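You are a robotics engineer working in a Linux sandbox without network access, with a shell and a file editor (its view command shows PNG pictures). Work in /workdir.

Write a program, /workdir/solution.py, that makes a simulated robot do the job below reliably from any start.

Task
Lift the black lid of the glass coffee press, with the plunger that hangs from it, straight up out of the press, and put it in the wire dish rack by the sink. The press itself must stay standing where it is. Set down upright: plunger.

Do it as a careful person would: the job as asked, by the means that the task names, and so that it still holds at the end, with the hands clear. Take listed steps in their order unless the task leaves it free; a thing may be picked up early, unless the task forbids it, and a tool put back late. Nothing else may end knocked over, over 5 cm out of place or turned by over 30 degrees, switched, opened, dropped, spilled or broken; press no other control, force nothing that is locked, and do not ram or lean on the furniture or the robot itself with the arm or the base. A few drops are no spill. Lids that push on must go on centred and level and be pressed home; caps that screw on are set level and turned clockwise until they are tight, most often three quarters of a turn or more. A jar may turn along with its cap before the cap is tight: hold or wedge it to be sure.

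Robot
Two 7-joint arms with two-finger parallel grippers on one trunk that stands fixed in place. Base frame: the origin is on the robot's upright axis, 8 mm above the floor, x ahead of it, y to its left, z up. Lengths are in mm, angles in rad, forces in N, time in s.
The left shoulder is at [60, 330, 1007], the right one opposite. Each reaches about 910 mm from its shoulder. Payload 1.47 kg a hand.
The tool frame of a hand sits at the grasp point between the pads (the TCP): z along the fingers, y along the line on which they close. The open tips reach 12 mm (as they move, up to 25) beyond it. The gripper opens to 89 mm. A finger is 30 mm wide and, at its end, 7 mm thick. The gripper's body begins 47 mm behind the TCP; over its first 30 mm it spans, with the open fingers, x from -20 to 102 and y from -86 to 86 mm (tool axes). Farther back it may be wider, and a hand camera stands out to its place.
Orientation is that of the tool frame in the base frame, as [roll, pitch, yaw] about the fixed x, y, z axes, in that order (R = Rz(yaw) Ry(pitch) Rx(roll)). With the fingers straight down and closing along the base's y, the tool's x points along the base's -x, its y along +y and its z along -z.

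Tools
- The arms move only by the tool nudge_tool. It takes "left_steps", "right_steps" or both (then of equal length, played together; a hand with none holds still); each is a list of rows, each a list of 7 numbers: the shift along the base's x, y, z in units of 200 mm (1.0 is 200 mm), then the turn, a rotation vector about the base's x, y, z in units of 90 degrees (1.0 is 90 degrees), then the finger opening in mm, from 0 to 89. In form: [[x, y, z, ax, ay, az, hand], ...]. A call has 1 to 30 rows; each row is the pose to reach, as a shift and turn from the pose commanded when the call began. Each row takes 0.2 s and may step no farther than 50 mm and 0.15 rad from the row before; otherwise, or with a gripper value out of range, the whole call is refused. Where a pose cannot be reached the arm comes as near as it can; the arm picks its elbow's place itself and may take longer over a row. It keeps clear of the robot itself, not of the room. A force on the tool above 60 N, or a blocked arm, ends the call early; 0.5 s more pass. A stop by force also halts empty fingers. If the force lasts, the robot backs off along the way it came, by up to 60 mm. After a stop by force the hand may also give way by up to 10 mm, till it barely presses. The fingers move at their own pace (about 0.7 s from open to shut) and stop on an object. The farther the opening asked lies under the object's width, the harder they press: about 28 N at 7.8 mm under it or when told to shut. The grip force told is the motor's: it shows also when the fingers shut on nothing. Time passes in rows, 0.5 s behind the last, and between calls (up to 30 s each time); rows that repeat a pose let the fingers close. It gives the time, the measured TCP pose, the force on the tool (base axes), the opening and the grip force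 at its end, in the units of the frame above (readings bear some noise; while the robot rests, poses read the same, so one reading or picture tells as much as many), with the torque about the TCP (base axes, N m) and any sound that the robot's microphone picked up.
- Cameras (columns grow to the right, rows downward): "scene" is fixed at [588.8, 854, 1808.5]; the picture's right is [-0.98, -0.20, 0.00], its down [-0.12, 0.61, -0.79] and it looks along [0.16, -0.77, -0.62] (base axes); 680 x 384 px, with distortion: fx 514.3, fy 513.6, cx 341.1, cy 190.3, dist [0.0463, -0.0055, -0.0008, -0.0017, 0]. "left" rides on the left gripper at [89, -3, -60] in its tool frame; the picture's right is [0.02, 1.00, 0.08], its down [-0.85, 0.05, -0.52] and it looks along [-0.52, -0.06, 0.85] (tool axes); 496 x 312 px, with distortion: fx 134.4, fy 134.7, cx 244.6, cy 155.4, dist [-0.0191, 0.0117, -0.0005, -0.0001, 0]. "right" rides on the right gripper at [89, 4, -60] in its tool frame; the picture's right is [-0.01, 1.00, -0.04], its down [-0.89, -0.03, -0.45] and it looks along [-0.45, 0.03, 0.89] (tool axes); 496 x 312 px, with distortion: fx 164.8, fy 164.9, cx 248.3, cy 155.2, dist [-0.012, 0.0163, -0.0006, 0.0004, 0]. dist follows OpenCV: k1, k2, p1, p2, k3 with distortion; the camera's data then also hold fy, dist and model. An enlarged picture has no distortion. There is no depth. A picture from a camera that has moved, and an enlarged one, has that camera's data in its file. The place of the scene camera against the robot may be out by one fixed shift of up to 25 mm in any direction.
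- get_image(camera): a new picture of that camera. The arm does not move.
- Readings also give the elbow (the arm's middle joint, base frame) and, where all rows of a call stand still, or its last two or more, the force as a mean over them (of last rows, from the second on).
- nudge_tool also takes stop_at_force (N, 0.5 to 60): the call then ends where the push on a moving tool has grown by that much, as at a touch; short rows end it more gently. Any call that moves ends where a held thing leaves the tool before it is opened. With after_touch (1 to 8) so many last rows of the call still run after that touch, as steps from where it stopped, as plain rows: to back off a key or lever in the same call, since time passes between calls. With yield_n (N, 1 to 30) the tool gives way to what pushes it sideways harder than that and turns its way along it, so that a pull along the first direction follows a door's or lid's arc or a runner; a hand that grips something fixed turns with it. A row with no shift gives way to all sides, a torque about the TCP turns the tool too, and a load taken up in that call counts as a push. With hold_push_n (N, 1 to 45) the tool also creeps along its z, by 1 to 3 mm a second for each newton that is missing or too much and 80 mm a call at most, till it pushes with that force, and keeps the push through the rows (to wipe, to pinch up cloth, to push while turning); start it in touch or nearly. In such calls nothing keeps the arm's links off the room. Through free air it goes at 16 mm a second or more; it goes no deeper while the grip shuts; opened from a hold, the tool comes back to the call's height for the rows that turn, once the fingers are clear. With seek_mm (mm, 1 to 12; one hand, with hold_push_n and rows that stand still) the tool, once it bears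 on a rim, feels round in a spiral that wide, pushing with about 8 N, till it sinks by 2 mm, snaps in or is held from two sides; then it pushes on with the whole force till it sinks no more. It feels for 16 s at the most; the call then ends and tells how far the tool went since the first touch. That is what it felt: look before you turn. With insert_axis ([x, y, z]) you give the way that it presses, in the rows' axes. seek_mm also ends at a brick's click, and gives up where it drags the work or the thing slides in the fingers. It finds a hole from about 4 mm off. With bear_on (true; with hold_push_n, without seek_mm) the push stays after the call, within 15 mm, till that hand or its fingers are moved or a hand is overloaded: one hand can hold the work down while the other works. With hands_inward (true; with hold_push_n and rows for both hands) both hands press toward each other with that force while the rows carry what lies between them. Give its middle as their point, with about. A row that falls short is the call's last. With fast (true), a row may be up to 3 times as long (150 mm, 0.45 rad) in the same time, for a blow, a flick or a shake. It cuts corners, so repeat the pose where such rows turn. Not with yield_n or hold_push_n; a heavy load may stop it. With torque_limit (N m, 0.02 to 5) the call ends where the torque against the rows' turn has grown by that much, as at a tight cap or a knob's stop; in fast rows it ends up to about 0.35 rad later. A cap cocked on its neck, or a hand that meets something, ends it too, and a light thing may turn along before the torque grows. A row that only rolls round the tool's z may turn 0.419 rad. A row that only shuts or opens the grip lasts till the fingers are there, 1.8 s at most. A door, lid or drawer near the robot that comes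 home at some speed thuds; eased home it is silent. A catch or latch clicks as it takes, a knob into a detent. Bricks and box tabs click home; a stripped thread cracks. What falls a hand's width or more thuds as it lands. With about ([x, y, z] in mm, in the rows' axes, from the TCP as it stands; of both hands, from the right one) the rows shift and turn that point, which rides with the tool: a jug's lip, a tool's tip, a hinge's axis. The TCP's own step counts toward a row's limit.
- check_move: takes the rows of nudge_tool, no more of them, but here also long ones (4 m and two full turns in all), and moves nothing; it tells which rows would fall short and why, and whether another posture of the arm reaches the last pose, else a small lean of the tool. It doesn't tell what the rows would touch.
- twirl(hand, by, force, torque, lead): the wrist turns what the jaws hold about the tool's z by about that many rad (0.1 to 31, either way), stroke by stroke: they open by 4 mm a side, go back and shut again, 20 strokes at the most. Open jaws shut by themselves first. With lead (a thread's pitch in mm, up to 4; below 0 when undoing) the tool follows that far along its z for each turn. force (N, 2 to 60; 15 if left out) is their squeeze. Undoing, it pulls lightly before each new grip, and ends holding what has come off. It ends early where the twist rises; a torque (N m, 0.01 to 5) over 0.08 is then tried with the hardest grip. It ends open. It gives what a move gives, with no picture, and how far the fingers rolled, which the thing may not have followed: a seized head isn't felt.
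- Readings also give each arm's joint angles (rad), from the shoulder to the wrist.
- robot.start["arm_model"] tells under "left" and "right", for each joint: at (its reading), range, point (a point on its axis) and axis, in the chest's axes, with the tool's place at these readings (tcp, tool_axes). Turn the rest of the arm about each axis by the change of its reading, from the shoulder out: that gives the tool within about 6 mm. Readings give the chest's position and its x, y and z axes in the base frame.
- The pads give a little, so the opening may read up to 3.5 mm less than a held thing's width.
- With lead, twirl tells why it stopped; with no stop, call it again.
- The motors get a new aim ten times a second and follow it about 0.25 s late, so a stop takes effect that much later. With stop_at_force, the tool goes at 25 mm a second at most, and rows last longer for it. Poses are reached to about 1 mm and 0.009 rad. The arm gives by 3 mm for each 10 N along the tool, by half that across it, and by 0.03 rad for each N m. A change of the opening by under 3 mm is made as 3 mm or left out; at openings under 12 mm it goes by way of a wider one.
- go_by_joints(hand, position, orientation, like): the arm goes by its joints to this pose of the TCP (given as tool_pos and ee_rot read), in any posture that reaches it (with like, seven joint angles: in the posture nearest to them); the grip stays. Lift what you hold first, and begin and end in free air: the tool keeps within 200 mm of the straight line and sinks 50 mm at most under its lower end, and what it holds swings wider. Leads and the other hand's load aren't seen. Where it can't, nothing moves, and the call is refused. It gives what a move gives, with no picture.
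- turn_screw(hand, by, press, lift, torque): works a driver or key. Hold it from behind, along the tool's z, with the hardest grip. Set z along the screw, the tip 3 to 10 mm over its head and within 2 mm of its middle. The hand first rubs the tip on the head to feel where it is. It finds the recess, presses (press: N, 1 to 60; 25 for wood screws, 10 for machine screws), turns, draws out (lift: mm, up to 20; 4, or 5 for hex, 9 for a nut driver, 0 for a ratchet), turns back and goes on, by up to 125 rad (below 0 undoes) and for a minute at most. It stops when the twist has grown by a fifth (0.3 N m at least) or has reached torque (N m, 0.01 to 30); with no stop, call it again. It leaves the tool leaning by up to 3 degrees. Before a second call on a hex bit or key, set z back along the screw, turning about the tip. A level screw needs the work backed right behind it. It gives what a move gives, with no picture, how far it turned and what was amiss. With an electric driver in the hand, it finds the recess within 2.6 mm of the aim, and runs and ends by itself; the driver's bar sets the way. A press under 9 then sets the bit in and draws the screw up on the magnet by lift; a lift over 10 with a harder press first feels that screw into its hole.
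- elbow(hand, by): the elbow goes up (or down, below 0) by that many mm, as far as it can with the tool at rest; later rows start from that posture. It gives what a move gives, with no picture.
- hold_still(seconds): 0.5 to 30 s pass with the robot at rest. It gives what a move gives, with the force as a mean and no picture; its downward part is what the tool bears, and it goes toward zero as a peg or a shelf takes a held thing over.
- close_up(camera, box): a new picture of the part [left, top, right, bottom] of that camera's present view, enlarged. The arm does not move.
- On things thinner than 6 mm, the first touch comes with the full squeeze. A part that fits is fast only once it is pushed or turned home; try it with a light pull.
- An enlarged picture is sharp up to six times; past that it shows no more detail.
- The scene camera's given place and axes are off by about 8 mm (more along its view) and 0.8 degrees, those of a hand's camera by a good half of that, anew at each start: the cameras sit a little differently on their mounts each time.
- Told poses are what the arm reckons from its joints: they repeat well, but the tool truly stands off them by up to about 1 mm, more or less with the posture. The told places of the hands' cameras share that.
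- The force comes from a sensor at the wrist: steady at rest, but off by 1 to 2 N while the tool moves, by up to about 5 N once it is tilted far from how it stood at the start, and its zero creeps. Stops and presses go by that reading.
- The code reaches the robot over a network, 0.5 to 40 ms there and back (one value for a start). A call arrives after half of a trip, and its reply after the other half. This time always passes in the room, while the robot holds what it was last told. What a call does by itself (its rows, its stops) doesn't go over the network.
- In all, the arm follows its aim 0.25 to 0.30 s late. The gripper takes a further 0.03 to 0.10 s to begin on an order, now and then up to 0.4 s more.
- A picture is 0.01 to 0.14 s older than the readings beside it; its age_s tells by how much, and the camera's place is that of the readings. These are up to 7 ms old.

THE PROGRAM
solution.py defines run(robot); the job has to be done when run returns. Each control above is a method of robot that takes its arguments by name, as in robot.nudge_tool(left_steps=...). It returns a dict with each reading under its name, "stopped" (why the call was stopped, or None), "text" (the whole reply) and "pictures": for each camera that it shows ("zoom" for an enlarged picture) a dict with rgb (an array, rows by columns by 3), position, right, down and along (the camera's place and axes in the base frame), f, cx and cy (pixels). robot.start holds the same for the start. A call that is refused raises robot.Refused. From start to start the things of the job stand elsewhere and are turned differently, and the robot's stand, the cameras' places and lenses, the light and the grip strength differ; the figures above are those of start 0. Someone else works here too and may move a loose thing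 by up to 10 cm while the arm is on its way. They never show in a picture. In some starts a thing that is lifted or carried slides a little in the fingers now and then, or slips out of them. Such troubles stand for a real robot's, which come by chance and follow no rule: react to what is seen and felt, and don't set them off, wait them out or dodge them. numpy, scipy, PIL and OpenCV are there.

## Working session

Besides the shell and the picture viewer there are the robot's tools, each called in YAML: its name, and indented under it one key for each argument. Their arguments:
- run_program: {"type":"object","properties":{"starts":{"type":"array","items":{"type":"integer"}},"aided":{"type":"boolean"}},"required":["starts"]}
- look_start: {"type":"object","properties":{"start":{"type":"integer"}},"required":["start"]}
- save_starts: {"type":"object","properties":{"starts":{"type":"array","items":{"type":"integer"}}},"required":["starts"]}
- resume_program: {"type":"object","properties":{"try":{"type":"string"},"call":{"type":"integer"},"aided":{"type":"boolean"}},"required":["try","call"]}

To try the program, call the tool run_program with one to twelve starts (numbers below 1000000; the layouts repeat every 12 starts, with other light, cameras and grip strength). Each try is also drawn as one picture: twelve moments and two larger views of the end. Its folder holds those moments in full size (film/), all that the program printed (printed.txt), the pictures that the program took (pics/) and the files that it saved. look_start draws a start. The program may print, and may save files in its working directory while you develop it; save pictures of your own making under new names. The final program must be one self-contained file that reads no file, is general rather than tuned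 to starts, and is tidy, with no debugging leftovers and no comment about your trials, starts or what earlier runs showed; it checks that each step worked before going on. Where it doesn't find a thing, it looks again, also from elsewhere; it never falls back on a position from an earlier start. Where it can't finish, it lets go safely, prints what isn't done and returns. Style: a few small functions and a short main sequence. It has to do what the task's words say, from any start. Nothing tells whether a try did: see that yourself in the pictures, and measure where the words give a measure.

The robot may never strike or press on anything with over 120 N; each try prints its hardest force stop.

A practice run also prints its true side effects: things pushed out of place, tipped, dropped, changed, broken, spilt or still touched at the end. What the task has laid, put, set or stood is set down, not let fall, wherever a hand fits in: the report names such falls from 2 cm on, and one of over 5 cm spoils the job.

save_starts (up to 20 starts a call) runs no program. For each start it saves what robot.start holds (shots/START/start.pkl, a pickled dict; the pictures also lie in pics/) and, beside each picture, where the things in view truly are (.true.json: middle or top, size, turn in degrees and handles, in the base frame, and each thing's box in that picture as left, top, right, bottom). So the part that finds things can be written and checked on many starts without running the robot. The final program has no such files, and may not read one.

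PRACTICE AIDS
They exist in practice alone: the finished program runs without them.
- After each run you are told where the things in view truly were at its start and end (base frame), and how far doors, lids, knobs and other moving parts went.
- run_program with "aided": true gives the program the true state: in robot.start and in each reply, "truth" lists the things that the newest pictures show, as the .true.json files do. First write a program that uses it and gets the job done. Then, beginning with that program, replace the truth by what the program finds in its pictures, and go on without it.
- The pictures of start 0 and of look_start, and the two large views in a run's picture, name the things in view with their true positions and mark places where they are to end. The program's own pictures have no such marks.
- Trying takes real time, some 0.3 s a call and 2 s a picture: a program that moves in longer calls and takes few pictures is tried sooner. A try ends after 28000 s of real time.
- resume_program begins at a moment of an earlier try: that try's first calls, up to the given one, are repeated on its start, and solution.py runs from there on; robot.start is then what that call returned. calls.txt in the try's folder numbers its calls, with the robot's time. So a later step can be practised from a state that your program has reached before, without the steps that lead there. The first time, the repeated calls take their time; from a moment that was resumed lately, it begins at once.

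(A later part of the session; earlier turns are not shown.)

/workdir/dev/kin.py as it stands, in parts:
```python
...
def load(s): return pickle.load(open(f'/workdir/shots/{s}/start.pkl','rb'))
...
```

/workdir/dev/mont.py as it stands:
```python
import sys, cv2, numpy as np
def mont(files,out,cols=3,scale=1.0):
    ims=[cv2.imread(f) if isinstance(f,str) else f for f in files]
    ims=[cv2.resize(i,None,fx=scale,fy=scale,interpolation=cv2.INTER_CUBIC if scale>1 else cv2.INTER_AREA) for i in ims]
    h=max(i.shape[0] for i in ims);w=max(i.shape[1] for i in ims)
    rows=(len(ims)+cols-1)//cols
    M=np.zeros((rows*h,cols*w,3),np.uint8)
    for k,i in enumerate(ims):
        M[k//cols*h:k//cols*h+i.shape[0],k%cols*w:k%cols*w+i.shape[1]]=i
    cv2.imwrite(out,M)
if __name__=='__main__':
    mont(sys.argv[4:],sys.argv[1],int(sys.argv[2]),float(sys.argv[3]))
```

run_program:
  starts: [24,25,26,27,28,29,30,31,32,33,34,35]
  aided: true

```text
start 24: the program ran to its end; ended at 11 s after 19 calls; force stops 0; side effects: none; picture: runs/008_start24/film.png
truly, at the start (base frame, mm): plunger middle [749.0, 195.0, 977.0], turned -99.0 degrees; dish rack middle [869.0, -185.0, 905.0], turned -13.0 degrees; coffee press middle [745.0, 170.0, 943.0], turned -99.0 degrees
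truly, at the end (base frame, mm): plunger middle [749.0, 195.0, 977.0], turned -99.0 degrees; dish rack middle [869.0, -185.0, 905.0], turned -13.0 degrees; coffee press middle [745.0, 170.0, 943.0], turned -99.0 degrees; cooker front right knob middle [557.0, 233.0, 799.0], turned to 180.0 degrees (shut 180.0, open 0.0); cooker oven dial middle [560.0, 142.0, 799.0], turned to 0.0 degrees (shut 0.0, open 260.0); cooker back right knob middle [554.0, 324.0, 799.0], turned to 180.0 degrees (shut 180.0, open 0.0); pot lid middle [968.0, 417.0, 885.0], turned 154.0 degrees; cooker back left knob middle [551.0, 416.0, 799.0], turned to 180.0 degrees (shut 180.0, open 0.0)
truly, parts that move: cooker back right knob turns from 180 (shut) to 0 (open) degrees: 180 at the start, 180 to 180 on the way, 180 at the end; cooker back left knob turns from 180 (shut) to 0 (open) degrees: 180 at the start, 180 to 180 on the way, 180 at the end; cooker front right knob turns from 180 (shut) to 0 (open) degrees: 180 at the start, 180 to 180 on the way, 180 at the end; cooker front left knob turns from 180 (shut) to 0 (open) degrees: 180 at the start, 180 to 180 on the way, 180 at the end; cooker oven dial turns from 0 (shut) to 260 (open) degrees: 0 at the start, 0 to 0 on the way, 0 at the end

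start 25: the program ran to its end; ended at 12 s after 19 calls; force stops 0; side effects: none; picture: runs/008_start25/film.png
truly, at the start (base frame, mm): plunger middle [726.0, 233.0, 984.0], turned -105.0 degrees; dish rack middle [871.0, -155.0, 907.0], turned 26.0 degrees; coffee press middle [719.0, 208.0, 948.0], turned -105.0 degrees
truly, at the end (base frame, mm): plunger middle [726.0, 233.0, 984.0], turned -105.0 degrees; dish rack middle [871.0, -155.0, 907.0], turned 26.0 degrees; coffee press middle [719.0, 208.0, 948.0], turned -105.0 degrees; cooker front right knob middle [549.0, 251.0, 801.0], turned to 180.0 degrees (shut 180.0, open 0.0); cooker oven dial middle [555.0, 160.0, 801.0], turned to -0.0 degrees (shut 0.0, open 260.0); cooker back right knob middle [543.0, 342.0, 801.0], turned to 180.0 degrees (shut 180.0, open 0.0); pot lid middle [920.0, 445.0, 887.0], turned -122.0 degrees; cooker back left knob middle [536.0, 433.0, 801.0], turned to 180.0 degrees (shut 180.0, open 0.0); cooker front left knob middle [530.0, 524.0, 801.0], turned to 180.0 degrees (shut 180.0, open 0.0)
truly, parts that move: cooker back right knob turns from 180 (shut) to 0 (open) degrees: 180 at the start, 180 to 180 on the way, 180 at the end; cooker front right knob turns from 180 (shut) to 0 (open) degrees: 180 at the start, 180 to 180 on the way, 180 at the end; cooker back left knob turns from 180 (shut) to 0 (open) degrees: 180 at the start, 180 to 180 on the way, 180 at the end; cooker oven dial turns from 0 (shut) to 260 (open) degrees: -0 at the start, -0 to -0 on the way, -0 at the end; cooker front left knob turns from 180 (shut) to 0 (open) degrees: 180 at the start, 180 to 180 on the way, 180 at the end

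start 26: the program ran to its end; ended at 11 s after 19 calls; force stops 0; side effects: none; picture: runs/008_start26/film.png
truly, at the start (base frame, mm): plunger middle [737.0, 179.0, 983.0], turned -106.0 degrees; dish rack middle [862.0, -180.0, 908.0], turned 1.0 degrees; coffee press middle [730.0, 154.0, 948.0], turned -106.0 degrees; cooker oven dial middle [546.0, 142.0, 802.0], turned to -0.0 degrees (shut 0.0, open 260.0); cooker front right knob middle [544.0, 233.0, 802.0], turned to 180.0 degrees (shut 180.0, open 0.0)
truly, at the end (base frame, mm): plunger middle [737.0, 179.0, 983.0], turned -106.0 degrees; dish rack middle [862.0, -180.0, 908.0], turned 1.0 degrees; coffee press middle [730.0, 154.0, 948.0], turned -106.0 degrees; cooker oven dial middle [546.0, 142.0, 802.0], turned to -0.0 degrees (shut 0.0, open 260.0); cooker front right knob middle [544.0, 233.0, 802.0], turned to 180.0 degrees (shut 180.0, open 0.0); pot lid middle [915.0, 410.0, 888.0], turned 140.0 degrees; cooker back right knob middle [542.0, 324.0, 802.0], turned to 180.0 degrees (shut 180.0, open 0.0); cooker back left knob middle [540.0, 416.0, 802.0], turned to 180.0 degrees (shut 180.0, open 0.0)
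truly, parts that move: cooker oven dial turns from 0 (shut) to 260 (open) degrees: -0 at the start, -0 to -0 on the way, -0 at the end; cooker front right knob turns from 180 (shut) to 0 (open) degrees: 180 at the start, 180 to 180 on the way, 180 at the end; cooker back right knob turns from 180 (shut) to 0 (open) degrees: 180 at the start, 180 to 180 on the way, 180 at the end; cooker back left knob turns from 180 (shut) to 0 (open) degrees: 180 at the start, 180 to 180 on the way, 180 at the end; cooker front left knob turns from 180 (shut) to 0 (open) degrees: 180 at the start, 180 to 180 on the way, 180 at the end

start 27: the program ran to its end; ended at 12 s after 19 calls; force stops 0; side effects: none; picture: runs/008_start27/film.png
truly, at the start (base frame, mm): plunger middle [739.0, 307.0, 987.0], turned -100.0 degrees; dish rack middle [887.0, -81.0, 911.0], turned 97.0 degrees; coffee press middle [735.0, 282.0, 951.0], turned -100.0 degrees
truly, at the end (base frame, mm): plunger middle [739.0, 307.0, 987.0], turned -100.0 degrees; dish rack middle [887.0, -81.0, 911.0], turned 97.0 degrees; coffee press middle [735.0, 282.0, 951.0], turned -100.0 degrees; cooker front right knob middle [546.0, 333.0, 805.0], turned to 180.0 degrees (shut 180.0, open 0.0); cooker oven dial middle [555.0, 242.0, 805.0], turned to -0.0 degrees (shut 0.0, open 260.0); cooker back right knob middle [537.0, 424.0, 805.0], turned to 180.0 degrees (shut 180.0, open 0.0); cooker back left knob middle [527.0, 514.0, 805.0], turned to 180.0 degrees (shut 180.0, open 0.0); pot lid middle [973.0, 578.0, 891.0], turned 150.0 degrees
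truly, parts that move: cooker front right knob turns from 180 (shut) to 0 (open) degrees: 180 at the start, 180 to 180 on the way, 180 at the end; cooker back right knob turns from 180 (shut) to 0 (open) degrees: 180 at the start, 180 to 180 on the way, 180 at the end; cooker oven dial turns from 0 (shut) to 260 (open) degrees: -0 at the start, -0 to -0 on the way, -0 at the end; cooker back left knob turns from 180 (shut) to 0 (open) degrees: 180 at the start, 180 to 180 on the way, 180 at the end; cooker front left knob turns from 180 (shut) to 0 (open) degrees: 180 at the start, 180 to 180 on the way, 180 at the end

start 28: the program ran to its end; ended at 12 s after 19 calls; force stops 0; side effects: none; picture: runs/008_start28/film.png
truly, at the start (base frame, mm): plunger middle [739.0, 218.0, 1001.0], turned -90.0 degrees; dish rack middle [816.0, -192.0, 920.0], turned -174.0 degrees; coffee press middle [739.0, 191.0, 964.0], turned -90.0 degrees; cooker oven dial middle [543.0, 147.0, 814.0], turned to -0.0 degrees (shut 0.0, open 260.0); cooker front right knob middle [543.0, 239.0, 814.0], turned to 180.0 degrees (shut 180.0, open 0.0)
truly, at the end (base frame, mm): plunger middle [739.0, 218.0, 1001.0], turned -90.0 degrees; dish rack middle [816.0, -192.0, 920.0], turned -174.0 degrees; coffee press middle [739.0, 191.0, 964.0], turned -90.0 degrees; cooker front right knob middle [543.0, 239.0, 814.0], turned to 180.0 degrees (shut 180.0, open 0.0); cooker oven dial middle [543.0, 147.0, 814.0], turned to -0.0 degrees (shut 0.0, open 260.0); cooker back right knob middle [542.0, 330.0, 814.0], turned to 180.0 degrees (shut 180.0, open 0.0); pot lid middle [917.0, 485.0, 900.0], turned -150.0 degrees; cooker back left knob middle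 [542.0, 421.0, 814.0], turned to 180.0 degrees (shut 180.0, open 0.0); cooker front left knob middle [542.0, 512.0, 814.0], turned to 180.0 degrees (shut 180.0, open 0.0)
truly, parts that move: cooker oven dial turns from 0 (shut) to 260 (open) degrees: -0 at the start, -0 to -0 on the way, -0 at the end; cooker front right knob turns from 180 (shut) to 0 (open) degrees: 180 at the start, 180 to 180 on the way, 180 at the end; cooker back right knob turns from 180 (shut) to 0 (open) degrees: 180 at the start, 180 to 180 on the way, 180 at the end; cooker back left knob turns from 180 (shut) to 0 (open) degrees: 180 at the start, 180 to 180 on the way, 180 at the end; cooker front left knob turns from 180 (shut) to 0 (open) degrees: 180 at the start, 180 to 180 on the way, 180 at the end

start 29: the program ran to its end; ended at 12 s after 19 calls; force stops 0; side effects: none; picture: runs/008_start29/film.png
truly, at the start (base frame, mm): plunger middle [758.0, 256.0, 983.0], turned -81.0 degrees; dish rack middle [895.0, -201.0, 909.0], turned 107.0 degrees; coffee press middle [762.0, 231.0, 948.0], turned -81.0 degrees
truly, at the end (base frame, mm): plunger middle [758.0, 256.0, 983.0], turned -81.0 degrees; dish rack middle [895.0, -201.0, 909.0], turned 107.0 degrees; coffee press middle [762.0, 231.0, 948.0], turned -81.0 degrees; cooker front right knob middle [572.0, 257.0, 803.0], turned to 180.0 degrees (shut 180.0, open 0.0); cooker oven dial middle [577.0, 166.0, 803.0], turned to -0.0 degrees (shut 0.0, open 260.0); cooker back right knob middle [567.0, 349.0, 803.0], turned to 180.0 degrees (shut 180.0, open 0.0); pot lid middle [937.0, 512.0, 889.0], turned 145.0 degrees; cooker back left knob middle [562.0, 440.0, 803.0], turned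 to 180.0 degrees (shut 180.0, open 0.0); cooker front left knob middle [557.0, 531.0, 803.0], turned to 180.0 degrees (shut 180.0, open 0.0)
truly, parts that move: cooker back right knob turns from 180 (shut) to 0 (open) degrees: 180 at the start, 180 to 180 on the way, 180 at the end; cooker front right knob turns from 180 (shut) to 0 (open) degrees: 180 at the start, 180 to 180 on the way, 180 at the end; cooker back left knob turns from 180 (shut) to 0 (open) degrees: 180 at the start, 180 to 180 on the way, 180 at the end; cooker oven dial turns from 0 (shut) to 260 (open) degrees: -0 at the start, -0 to -0 on the way, -0 at the end; cooker front left knob turns from 180 (shut) to 0 (open) degrees: 180 at the start, 180 to 180 on the way, 180 at the end

start 30: the program ran to its end; ended at 11 s after 19 calls; force stops 0; side effects: none; picture: runs/008_start30/film.png
truly, at the start (base frame, mm): plunger middle [689.0, 256.0, 989.0], turned -93.0 degrees; dish rack middle [787.0, -179.0, 913.0], turned 22.0 degrees; coffee press middle [688.0, 230.0, 953.0], turned -93.0 degrees
truly, at the end (base frame, mm): plunger middle [689.0, 256.0, 989.0], turned -93.0 degrees; dish rack middle [787.0, -179.0, 913.0], turned 22.0 degrees; coffee press middle [688.0, 230.0, 953.0], turned -93.0 degrees; cooker front right knob middle [507.0, 277.0, 807.0], turned to 180.0 degrees (shut 180.0, open 0.0); cooker oven dial middle [506.0, 185.0, 807.0], turned to -0.0 degrees (shut 0.0, open 260.0); cooker back right knob middle [507.0, 368.0, 807.0], turned to 180.0 degrees (shut 180.0, open 0.0); pot lid middle [922.0, 444.0, 893.0], turned -172.0 degrees; cooker back left knob middle [507.0, 459.0, 807.0], turned to 180.0 degrees (shut 180.0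, open 0.0); cooker front left knob middle [508.0, 550.0, 807.0], turned to 180.0 degrees (shut 180.0, open 0.0)
truly, parts that move: cooker back right knob turns from 180 (shut) to 0 (open) degrees: 180 at the start, 180 to 180 on the way, 180 at the end; cooker front right knob turns from 180 (shut) to 0 (open) degrees: 180 at the start, 180 to 180 on the way, 180 at the end; cooker back left knob turns from 180 (shut) to 0 (open) degrees: 180 at the start, 180 to 180 on the way, 180 at the end; cooker oven dial turns from 0 (shut) to 260 (open) degrees: -0 at the start, -0 to -0 on the way, -0 at the end; cooker front left knob turns from 180 (shut) to 0 (open) degrees: 180 at the start, 180 to 180 on the way, 180 at the end

start 31: the program ran to its end; ended at 12 s after 19 calls; force stops 0; side effects: none; picture: runs/008_start31/film.png
truly, at the start (base frame, mm): plunger middle [732.0, 176.0, 988.0], turned -86.0 degrees; dish rack middle [765.0, -210.0, 916.0], turned 91.0 degrees; coffee press middle [733.0, 151.0, 954.0], turned -86.0 degrees
truly, at the end (base frame, mm): plunger middle [732.0, 176.0, 988.0], turned -86.0 degrees; dish rack middle [765.0, -210.0, 916.0], turned 91.0 degrees; coffee press middle [733.0, 151.0, 954.0], turned -86.0 degrees; cooker oven dial middle [551.0, 141.0, 810.0], turned to 0.0 degrees (shut 0.0, open 260.0); cooker front right knob middle [555.0, 232.0, 810.0], turned to 180.0 degrees (shut 180.0, open 0.0); cooker back right knob middle [558.0, 323.0, 810.0], turned to 180.0 degrees (shut 180.0, open 0.0); pot lid middle [988.0, 386.0, 896.0], turned 138.0 degrees; cooker back left knob middle [561.0, 415.0, 810.0], turned to 180.0 degrees (shut 180.0, open 0.0); cooker front left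 knob middle [565.0, 506.0, 810.0], turned to 180.0 degrees (shut 180.0, open 0.0)
truly, parts that move: cooker back right knob turns from 180 (shut) to 0 (open) degrees: 180 at the start, 180 to 180 on the way, 180 at the end; cooker back left knob turns from 180 (shut) to 0 (open) degrees: 180 at the start, 180 to 180 on the way, 180 at the end; cooker front right knob turns from 180 (shut) to 0 (open) degrees: 180 at the start, 180 to 180 on the way, 180 at the end; cooker front left knob turns from 180 (shut) to 0 (open) degrees: 180 at the start, 180 to 180 on the way, 180 at the end; cooker oven dial turns from 0 (shut) to 260 (open) degrees: 0 at the start, 0 to 0 on the way, 0 at the end

start 32: the program ran to its end; ended at 12 s after 19 calls; force stops 0; side effects: none; picture: runs/008_start32/film.png
truly, at the start (base frame, mm): plunger middle [711.0, 224.0, 982.0], turned -101.0 degrees; dish rack middle [818.0, -231.0, 911.0], turned -175.0 degrees; coffee press middle [706.0, 200.0, 948.0], turned -101.0 degrees; cooker front left knob middle [551.0, 541.0, 805.0], turned to 180.0 degrees (shut 180.0, open 0.0)
truly, at the end (base frame, mm): plunger middle [711.0, 224.0, 982.0], turned -101.0 degrees; dish rack middle [818.0, -231.0, 911.0], turned -175.0 degrees; coffee press middle [706.0, 200.0, 948.0], turned -101.0 degrees; cooker front right knob middle [534.0, 267.0, 805.0], turned to 180.0 degrees (shut 180.0, open 0.0); cooker oven dial middle [529.0, 176.0, 805.0], turned to 0.0 degrees (shut 0.0, open 260.0); cooker back right knob middle [540.0, 358.0, 805.0], turned to 180.0 degrees (shut 180.0, open 0.0); cooker back left knob middle [546.0, 450.0, 805.0], turned to 180.0 degrees (shut 180.0, open 0.0); pot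 lid middle [962.0, 484.0, 891.0], turned -173.0 degrees; cooker front left knob middle [551.0, 541.0, 805.0], turned to 180.0 degrees (shut 180.0, open 0.0)
truly, parts that move: cooker front left knob turns from 180 (shut) to 0 (open) degrees: 180 at the start, 180 to 180 on the way, 180 at the end; cooker back right knob turns from 180 (shut) to 0 (open) degrees: 180 at the start, 180 to 180 on the way, 180 at the end; cooker front right knob turns from 180 (shut) to 0 (open) degrees: 180 at the start, 180 to 180 on the way, 180 at the end; cooker back left knob turns from 180 (shut) to 0 (open) degrees: 180 at the start, 180 to 180 on the way, 180 at the end; cooker oven dial turns from 0 (shut) to 260 (open) degrees: 0 at the start, 0 to 0 on the way, 0 at the end

start 33: the program ran to its end; ended at 12 s after 19 calls; force stops 0; side effects: none; picture: runs/008_start33/film.png
truly, at the start (base frame, mm): plunger middle [704.0, 201.0, 989.0], turned -96.0 degrees; dish rack middle [722.0, -253.0, 913.0], turned 176.0 degrees; coffee press middle [701.0, 176.0, 954.0], turned -96.0 degrees
truly, at the end (base frame, mm): plunger middle [704.0, 201.0, 989.0], turned -96.0 degrees; dish rack middle [722.0, -253.0, 913.0], turned 176.0 degrees; coffee press middle [701.0, 176.0, 954.0], turned -96.0 degrees; cooker front right knob middle [518.0, 247.0, 807.0], turned to 180.0 degrees (shut 180.0, open 0.0); cooker oven dial middle [514.0, 156.0, 807.0], turned to -0.0 degrees (shut 0.0, open 260.0); cooker back right knob middle [523.0, 338.0, 807.0], turned to 180.0 degrees (shut 180.0, open 0.0); cooker back left knob middle [527.0, 430.0, 807.0], turned to 180.0 degrees (shut 180.0, open 0.0); pot lid middle [956.0, 470.0, 893.0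], turned 127.0 degrees; cooker front left knob middle [531.0, 521.0, 807.0], turned to 180.0 degrees (shut 180.0, open 0.0)
truly, parts that move: cooker back right knob turns from 180 (shut) to 0 (open) degrees: 180 at the start, 180 to 180 on the way, 180 at the end; cooker front right knob turns from 180 (shut) to 0 (open) degrees: 180 at the start, 180 to 180 on the way, 180 at the end; cooker back left knob turns from 180 (shut) to 0 (open) degrees: 180 at the start, 180 to 180 on the way, 180 at the end; cooker oven dial turns from 0 (shut) to 260 (open) degrees: -0 at the start, -0 to -0 on the way, -0 at the end; cooker front left knob turns from 180 (shut) to 0 (open) degrees: 180 at the start, 180 to 180 on the way, 180 at the end

start 34: the program ran to its end; ended at 12 s after 19 calls; force stops 0; side effects: none; picture: runs/008_start34/film.png
truly, at the start (base frame, mm): plunger middle [724.0, 223.0, 998.0], turned -92.0 degrees; dish rack middle [853.0, -192.0, 920.0], turned -154.0 degrees; coffee press middle [723.0, 196.0, 962.0], turned -92.0 degrees
truly, at the end (base frame, mm): plunger middle [724.0, 223.0, 998.0], turned -92.0 degrees; dish rack middle [853.0, -192.0, 920.0], turned -154.0 degrees; coffee press middle [723.0, 196.0, 962.0], turned -92.0 degrees; cooker front right knob middle [547.0, 229.0, 814.0], turned to 180.0 degrees (shut 180.0, open 0.0); cooker oven dial middle [553.0, 138.0, 814.0], turned to -0.0 degrees (shut 0.0, open 260.0); cooker back right knob middle [541.0, 320.0, 814.0], turned to 180.0 degrees (shut 180.0, open 0.0); pot lid middle [894.0, 484.0, 900.0], turned 143.0 degrees; cooker back left knob middle [535.0, 411.0, 814.0], turned to 180.0 degrees (shut 180.0, open 0.0); cooker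 front left knob middle [529.0, 502.0, 814.0], turned to 180.0 degrees (shut 180.0, open 0.0)
truly, parts that move: cooker back right knob turns from 180 (shut) to 0 (open) degrees: 180 at the start, 180 to 180 on the way, 180 at the end; cooker back left knob turns from 180 (shut) to 0 (open) degrees: 180 at the start, 180 to 180 on the way, 180 at the end; cooker front right knob turns from 180 (shut) to 0 (open) degrees: 180 at the start, 180 to 180 on the way, 180 at the end; cooker front left knob turns from 180 (shut) to 0 (open) degrees: 180 at the start, 180 to 180 on the way, 180 at the end; cooker oven dial turns from 0 (shut) to 260 (open) degrees: -0 at the start, -0 to -0 on the way, -0 at the end

start 35: the program ran to its end; ended at 11 s after 19 calls; force stops 0; side effects: none; picture: runs/008_start35/film.png
truly, at the start (base frame, mm): plunger middle [754.0, 282.0, 991.0], turned -96.0 degrees; dish rack middle [855.0, -82.0, 911.0], turned -11.0 degrees; coffee press middle [751.0, 256.0, 954.0], turned -96.0 degrees
truly, at the end (base frame, mm): plunger middle [754.0, 282.0, 991.0], turned -96.0 degrees; dish rack middle [855.0, -82.0, 911.0], turned -11.0 degrees; coffee press middle [751.0, 256.0, 954.0], turned -96.0 degrees; cooker oven dial middle [567.0, 232.0, 805.0], turned to -0.0 degrees (shut 0.0, open 260.0); cooker front right knob middle [559.0, 323.0, 805.0], turned to 180.0 degrees (shut 180.0, open 0.0); cooker back right knob middle [551.0, 414.0, 805.0], turned to 180.0 degrees (shut 180.0, open 0.0); pot lid middle [936.0, 557.0, 891.0], turned 148.0 degrees; cooker back left knob middle [543.0, 505.0, 805.0], turned to 180.0 degrees (shut 180.0, open 0.0)
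truly, parts that move: cooker front right knob turns from 180 (shut) to 0 (open) degrees: 180 at the start, 180 to 180 on the way, 180 at the end; cooker back right knob turns from 180 (shut) to 0 (open) degrees: 180 at the start, 180 to 180 on the way, 180 at the end; cooker oven dial turns from 0 (shut) to 260 (open) degrees: -0 at the start, -0 to -0 on the way, -0 at the end; cooker back left knob turns from 180 (shut) to 0 (open) degrees: 180 at the start, 180 to 180 on the way, 180 at the end; cooker front left knob turns from 180 (shut) to 0 (open) degrees: 180 at the start, 180 to 180 on the way, 180 at the end
```

```bash
cd /workdir; cut -c1-130 runs/008_start25/log.txt; for s in 24 26 27 30 33; do sed -n '2p;4p;6p;8p' runs/008_start$s/log.txt | sed 's/.*\] \[/[/' | tr '\n' ' '; echo; done; python3 - <<'E'
import pickle,sys; sys.path.insert(0,'dev')
from mont import mont
ims=[]
for s in(24,33,35):
    D=pickle.load(open(f'runs/008_start{s}/data.pkl','rb'))
    ims+=[D[k][0]['rgb'][:,:,::-1] for k in('left_f0','left_f1','right_rackwide','left_rack','left_lidwide')]
mont(ims,'dev/m1.png',5,0.7)
E
```

```text
right go t 3.5 aim [ 510. -330. 1170.] at [509.5, -329.8, 1169.8] F [-0.4, 0.1, -0.1] T [0.0, -0.02, -0.04] gap 88.8 0.1 None
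    [-0.4  -0.47  0.    2.73  0.   -0.55  0.  ] [0.97, -1.012, -0.67, 2.702, 0.895, -0.347, -1.405]
left go t 8.3 aim [ 510.  330. 1050.] at [509.4, 329.4, 1049.5] F [2.6, 0.1, 0.9] T [0.06, 0.17, -0.15] gap 88.8 0.1 None
    [-0.39 -0.01  0.    2.84  0.   -1.16  0.  ] [1.251, -1.23, -1.283, 2.944, 0.171, -0.716, -1.257]
left go t 10.9 aim [ 623.6  247.9 1087.8] at [623.9, 247.9, 1087.2] F [2.5, 0.0, 0.8] T [0.03, 0.2, -0.06] gap 88.8 0.1 None
    [ 0.14  0.03  0.    2.53  0.   -0.82  0.  ] [0.265, 0.03, -0.119, 2.532, 0.01, -0.822, -0.005]
left move t 12.4 aim [ 718.2  234.1 1071.4] at [718.2, 234.6, 1071.7] F [2.6, 0.1, 0.9] T [0.03, 0.2, -0.05] gap 88.8 0.0 None
[0.241, 0.326, -0.112, 2.182, -0.014, -0.766, 0.04]
[0.981, -1.023, -0.677, 2.697, 0.913, -0.346, -1.431] [1.248, -1.232, -1.281, 2.943, 0.176, -0.705, -1.257] [0.211, 0.138, -0.019, 2.431, 0.0, -0.831, 0.005] [0.208, 0.422, -0.017, 2.066, -0.003, -0.75, 0.01] 
[0.967, -1.011, -0.67, 2.702, 0.894, -0.344, -1.4] [1.25, -1.232, -1.285, 2.943, 0.168, -0.71, -1.255] [0.349, 0.096, -0.136, 2.459, -0.009, -0.815, 0.016] [0.321, 0.384, -0.124, 2.1, -0.031, -0.74, 0.063] 
[0.977, -1.014, -0.672, 2.697, 0.911, -0.349, -1.421] [1.244, -1.222, -1.279, 2.943, 0.171, -0.705, -1.244] [0.138, 0.044, -0.106, 2.508, -0.003, -0.817, 0.01] [0.031, 0.333, 0.002, 2.155, -0.002, -0.749, 0.0] 
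[0.981, -1.019, -0.67, 2.693, 0.932, -0.347, -1.443] [1.246, -1.225, -1.274, 2.943, 0.182, -0.709, -1.253] [0.105, -0.098, 0.009, 2.669, -0.01, -0.831, 0.007] [0.105, 0.213, 0.009, 2.334, -0.01, -0.808, 0.002] 
[0.976, -1.019, -0.675, 2.702, 0.895, -0.349, -1.407] [1.248, -1.216, -1.279, 2.944, 0.168, -0.712, -1.237] [0.25, -0.03, -0.047, 2.587, 0.009, -0.815, -0.007] [0.237, 0.272, -0.047, 2.244, -0.009, -0.775, 0.017] 
```

View /workdir/dev/m1.png

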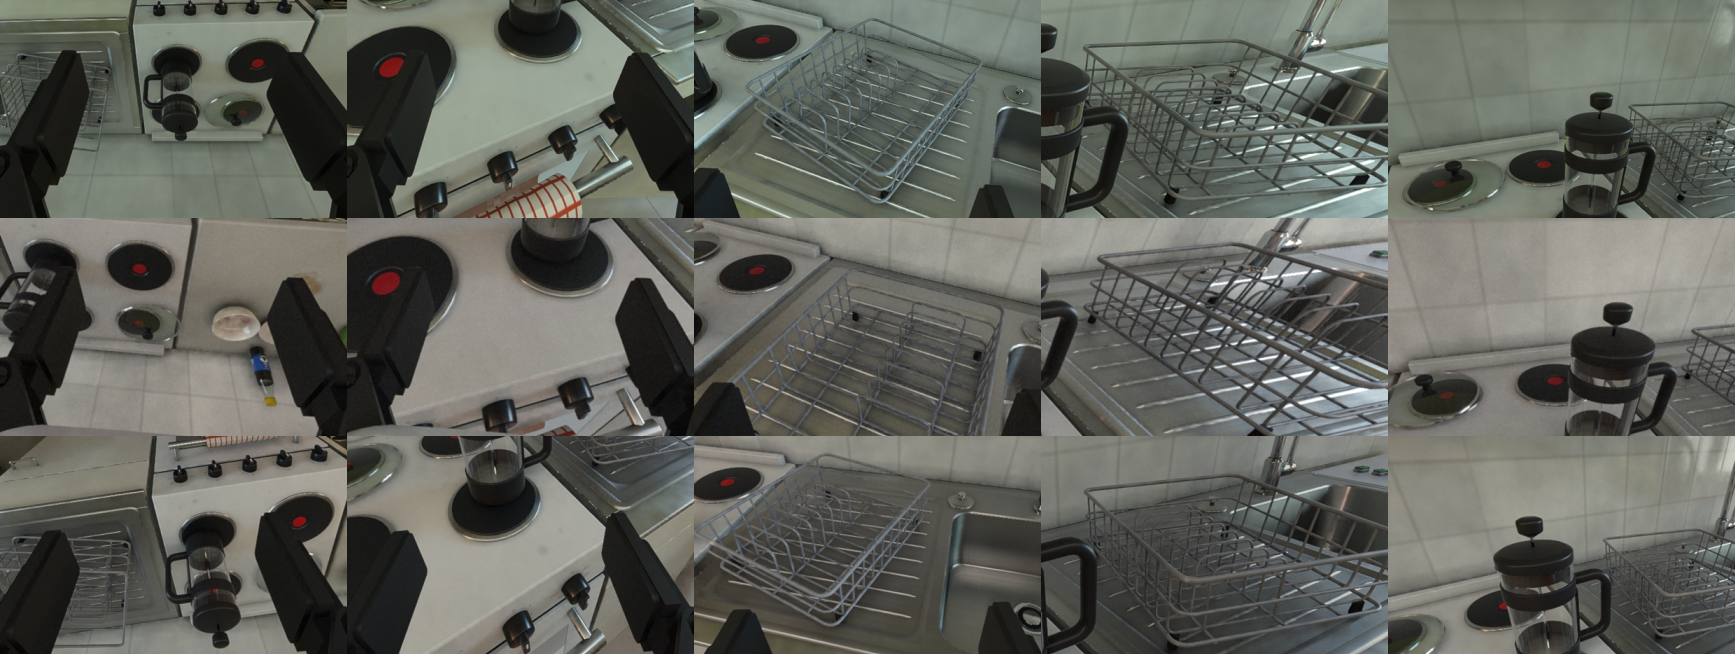

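```bash
cd /workdir; ls; ls dev runs; cat dev/vision.py
```

```text
dev
pics
runs
shots
solution.py
start0
dev:
aided1.py
base.py
dims.py
kin.py
m1.png
mont.py
ortho.py
pics.py
prof.py
rackposes.pkl
rel.py
t1.py
t2.py
t3.py
vision.py

runs:
002_start11
002_start3
002_start7
003_start7
004_start7
005_start0
005_start1
005_start10
005_start11
005_start19
005_start2
005_start3
005_start4
005_start5
005_start6
005_start8
005_start9
006_start1
007_start9
008_start24
008_start25
008_start26
008_start27
008_start28
008_start29
008_start30
008_start31
008_start32
008_start33
008_start34
008_start35
import itertools

import cv2
import numpy as np
from scipy.optimize import least_squares
from scipy.spatial.transform import Rotation

UP = np.array([0.0, 0.0, 1.0])

# Nominal shapes in mm. A pose is [x, y, z, lean about x, lean about y, yaw, scale].
# The plunger's origin is the top of its knob; profiles are (depth below it, radius).
KNOB_PROFILE = [(0, 9), (1, 12), (3.5, 14.6), (14, 14.6), (20.5, 4)]
LID_PROFILE = [(31, 2), (34.5, 40), (38.5, 46), (49, 46)]
PLUG_PROFILE = [(48, 41.5), (63, 41.5)]
PLUNGER_HEIGHT, DISC_RADIUS, DEPTH_IN_PRESS, KNOB_OVER_BOARD = 190, 40, 142, 222
# The rack's origin is the middle of its footprint, with x along its length.
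RACK_FLOOR, RACK_LOOPS, RACK_RIM = 24, 99, 110


def unit(v):
    return v / np.linalg.norm(v, axis=-1, keepdims=True)


def upright(point, yaw=0.0, scale=1.0):
    return np.r_[point, 0.0, 0.0, yaw, scale]


def axes(pose):
    return Rotation.from_euler("zyx", pose[5:2:-1]).as_matrix()


def placed(pose, points):
    return pose[:3] + pose[6] * np.asarray(points, float) @ axes(pose).T


class View:
    """An undistorted picture as log brightness, taken by a hand whose TCP was at tool."""

    def __init__(self, picture, offset, tool):
        grey = picture["rgb"].mean(axis=2).astype(np.float32)
        self.image = cv2.GaussianBlur(np.log(grey + 8), (0, 0), 0.7)
        self.eye, self.tool, self.f = picture["position"] + offset, tool, picture["f"]
        self.axes = np.array([picture[k] for k in ("right", "down", "along")])
        self.centre = np.array([picture["cx"], picture["cy"]])

    def project(self, points):
        local = (points - self.eye) @ self.axes.T
        return self.centre + self.f * local[..., :2] / np.maximum(local[..., 2:], 1.0)

    def pixels_per_mm(self, points):
        return self.f / np.maximum((points - self.eye) @ self.axes[2], 30.0)

    def sample(self, pixels):
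        return cv2.remap(self.image, pixels.astype(np.float32), None, cv2.INTER_LINEAR, borderValue=np.nan)


class DarkSolid:
    """Convex parts that show as one dark outline."""

    def __init__(self, parts):
        self.parts = parts

    def lines(self, view, pose):
        """Model points on the outline, and its outward normals in the picture."""
        flats = [view.project(placed(pose, part)).astype(np.float32) for part in self.parts]
        hulls = [cv2.convexHull(flat, returnPoints=False)[:, 0] for flat in flats]
        outlines = [flat[hull] for flat, hull in zip(flats, hulls)]
        points, normals = [], []
        for part, flat, hull in zip(self.parts, flats, hulls):
            ring = np.r_[hull, hull[0]]
            sides = np.diff(flat[ring], axis=0)
            length = np.r_[0, np.cumsum(np.linalg.norm(sides, axis=1))]
            at = np.interp((np.arange(60) + 0.5) / 60 * length[-1], length, np.arange(len(ring)))
            side = at.astype(int)
            points.append(part[ring[side]] + (at - side)[:, None] * np.diff(part[ring], axis=0)[side])
            normals.append(unit(sides[side, ::-1] * [1, -1]))
        points, normals = np.vstack(points), np.vstack(normals)
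        outside = view.project(placed(pose, points)) + normals
        free = [all(cv2.pointPolygonTest(o, tuple(p), False) < 0 for o in outlines) for p in outside]
        return points[free], normals[free]

    @staticmethod
    def contrast(view, pixels, normals, pixels_per_mm):
        inside, outside = (view.sample(pixels + k * normals) for k in (-1.5, 1.5))
        return (outside - inside) / 0.25


class Wires:
    """Straight wires that show as thin lines, lighter or darker than what is behind."""

    def __init__(self, wires):
        self.wires = np.array(wires, float)
        rows = [np.linspace(a, b, int(np.linalg.norm(b - a) / 14) + 1)[1:-1] for a, b in self.wires]
        self.points = np.vstack(rows)
        self.tangents = np.vstack([np.gradient(row, axis=0) for row in rows])

    def lines(self, view, pose):
        here, ahead = (view.project(placed(pose, p)) for p in (self.points, self.points + self.tangents))
        return self.points, unit((ahead - here)[:, ::-1] * [1, -1])

    @staticmethod
    def contrast(view, pixels, normals, pixels_per_mm):
        width = np.maximum(1.8, 3.2 * pixels_per_mm)
        left, middle, right = (view.sample(pixels + k * width * normals) for k in (-1, 0, 1))
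        return (np.abs(2 * middle - left - right) - np.abs(left - right)) / 0.08


def turned(profile):
    angles = np.linspace(0, 2 * np.pi, 48, endpoint=False)
    return np.array([(r * np.cos(a), r * np.sin(a), -depth) for depth, r in profile for a in angles])


def rack_wires():
    looped = range(-145, 66, 30)
    for (a, b, z), s in itertools.product([(177.5, 147, 107.5), (175.4, 145, 66.5), (171.7, 141.5, 22.5)], (-1, 1)):
        yield (-155, s * b, z), (155, s * b, z)
        yield (s * a, -125, z), (s * a, 125, z)
    for y in (-82, -3, 93):
        yield (-170, y, 20), (170, y, 20)
    for x in [*looped, 115, 145]:
        yield (x, -140, 22.5), (x, 140, 22.5)
        yield from (((x, s * 140, 22.5), (x, s * 147, 107.5)) for s in (-1, 1))
    for x in looped:
        yield (x + 9, 2, 97.5), (x + 9, 88, 97.5)
        yield from (((x, y, 22.5), (x + 9, y, 97.5)) for y in (-4, 92))


LID = DarkSolid([turned(p) for p in (KNOB_PROFILE, LID_PROFILE, PLUG_PROFILE)])
OPEN_FINGERS = DarkSolid([np.array(list(itertools.product((-15, 15), (s * 44.4, s * 50.7), (-24, 11))), float) for s in (-1, 1)])
RACK = Wires(list(rack_wires()))


def best_shift(model, view, pose, radius):
    """The shift in the picture, up to radius mm, at which the model matches best, and its score."""
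    points, normals = model.lines(view, pose)
    points = placed(pose, points)
    zoom = view.pixels_per_mm(points)
    span = radius * zoom.mean()
    steps = np.linspace(-span, span, 2 * min(int(span / 1.5) + 1, 12) + 1)
    shifts = np.array(list(itertools.product(steps, steps)))
    contrast = model.contrast(view, view.project(points) + shifts[:, None], normals, zoom[:, None])
    scores = np.clip(np.nan_to_num(contrast) / 2, -0.5, 1).mean(axis=1)
    return scores.max(), shifts[scores.argmax()]


def match(model, view, pose, shift, radius):
    """Model points with the pixels, up to radius mm across their lines, where they show."""
    points, normals = model.lines(view, pose)
    world = placed(pose, points)
    zoom = view.pixels_per_mm(world)[:, None]
    across = np.linspace(-1, 1, 41)[:, None, None] * (radius * zoom + 1.5)
    pixels = view.project(world) + shift + across * normals
    contrast = model.contrast(view, pixels, normals, zoom)
    best = np.nan_to_num(contrast).argmax(axis=0), np.arange(len(points))
    found = (contrast[best] > 1) & (best[0] % 40 > 0)
    share = found.sum() / max(np.isfinite(contrast[20]).sum(), len(points) / 3)
    return points[found], normals[found], pixels[best][found], share


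def fit(model, views, guess, spread, radius=10.0):
    """The pose near guess that fits the views, and the share of the model found in each.

    spread tells how far each pose entry may plausibly differ. Each picture may also
    shift a little as a whole, since a camera's aim is known to a fraction of a degree.
    """
    slack = np.array([[v.pixels_per_mm(guess[:3]) * (0.2 + 0.005 * np.linalg.norm(guess[:3] - v.tool))] for v in views])

    def errors(x, matches):
        pose, shifts = guess + x[:7] * spread, x[7:].reshape(-1, 2) * slack
        gaps = [((v.project(placed(pose, points)) + shift - pixels) * normals).sum(axis=1)
                for v, shift, (points, normals, pixels, _) in zip(views, shifts, matches)]
        gaps = np.concatenate(gaps)
        return np.r_[np.sign(gaps) * np.sqrt(np.log1p(gaps ** 2)), x]

    ray = np.r_[unit(guess[:3] - views[0].eye), 0, 0, 0, 0]
    pose = max((guess + d * ray for d in np.linspace(-radius, radius, 9)),
               key=lambda p: best_shift(model, views[0], p, radius)[0])
    shifts = [best_shift(model, v, pose, radius)[1] for v in views]
    x = np.zeros(7 + 2 * len(views))
    for reach in (3.0, 2.0, 1.5, 1.0, 0.5):
        matches = [match(model, v, pose, shift, reach) for v, shift in zip(views, shifts)]
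        x = least_squares(errors, x, args=(matches,), max_nfev=20).x
        pose, shifts = guess + x[:7] * spread, x[7:].reshape(-1, 2) * slack
    return pose, [match(model, v, pose, shift, 0.3)[3] for v, shift in zip(views, shifts)]


def search_lid(view, points, radius=30.0):
    """Likely upright poses of the lid around the given knob places, best first."""
    found = []
    for point in points:
        if np.isfinite(view.sample(view.project(point)[None, None])):
            score, shift = best_shift(LID, view, upright(point), radius)
            found.append((score, upright(point + shift @ view.axes[:2] / view.pixels_per_mm(point))))
    return sorted(found, key=lambda f: -f[0])[:3]


def search_rack(view, centre, radius=270.0, cell=3.0):
    """The rack pose around centre whose level wires match the picture best."""
    n, pad = int(radius / cell), int(190 / cell)
    ticks = np.arange(-n - pad, n + pad + 1) * cell
    plane = np.dstack([*np.meshgrid(ticks, ticks), np.zeros((len(ticks),) * 2)])
    level = [(a, b) for a, b in RACK.wires if a[2] == b[2]]
    found = []
    for yaw in np.radians(np.arange(0, 180, 2)):
        frame, layers = upright(centre, yaw), {}
        for z in {a[2] for a, _ in level}:
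            top = view.sample(view.project(placed(frame, plane + z * UP)))
            for extent in {tuple(np.abs(b - a)[:2]) for a, b in level if a[2] == z}:
                one, other = (np.roll(top, k, axis=int(extent[0] == 0)) for k in (-2, 2))
                ridge = np.nan_to_num(np.abs(2 * top - one - other) - np.abs(one - other))
                size = tuple(int(e / cell) | 1 for e in extent)
                layers[z, extent] = cv2.boxFilter(np.clip(ridge, -0.1, 0.2), -1, size, normalize=False)
        for sign in (1, -1):
            score = 0
            for a, b in level:
                i, j = np.round(pad + sign * (a + b)[:2] / 2 / cell).astype(int)
                score = score + layers[a[2], tuple(np.abs(b - a)[:2])][j:j + 2 * n + 1, i:i + 2 * n + 1]
            _, peak, _, at = cv2.minMaxLoc(score)
            found.append((peak, upright(placed(frame, [*(np.array(at) - n) * cell, 0]), yaw + (sign < 0) * np.pi)))
    return sorted(found, key=lambda f: -f[0])
```

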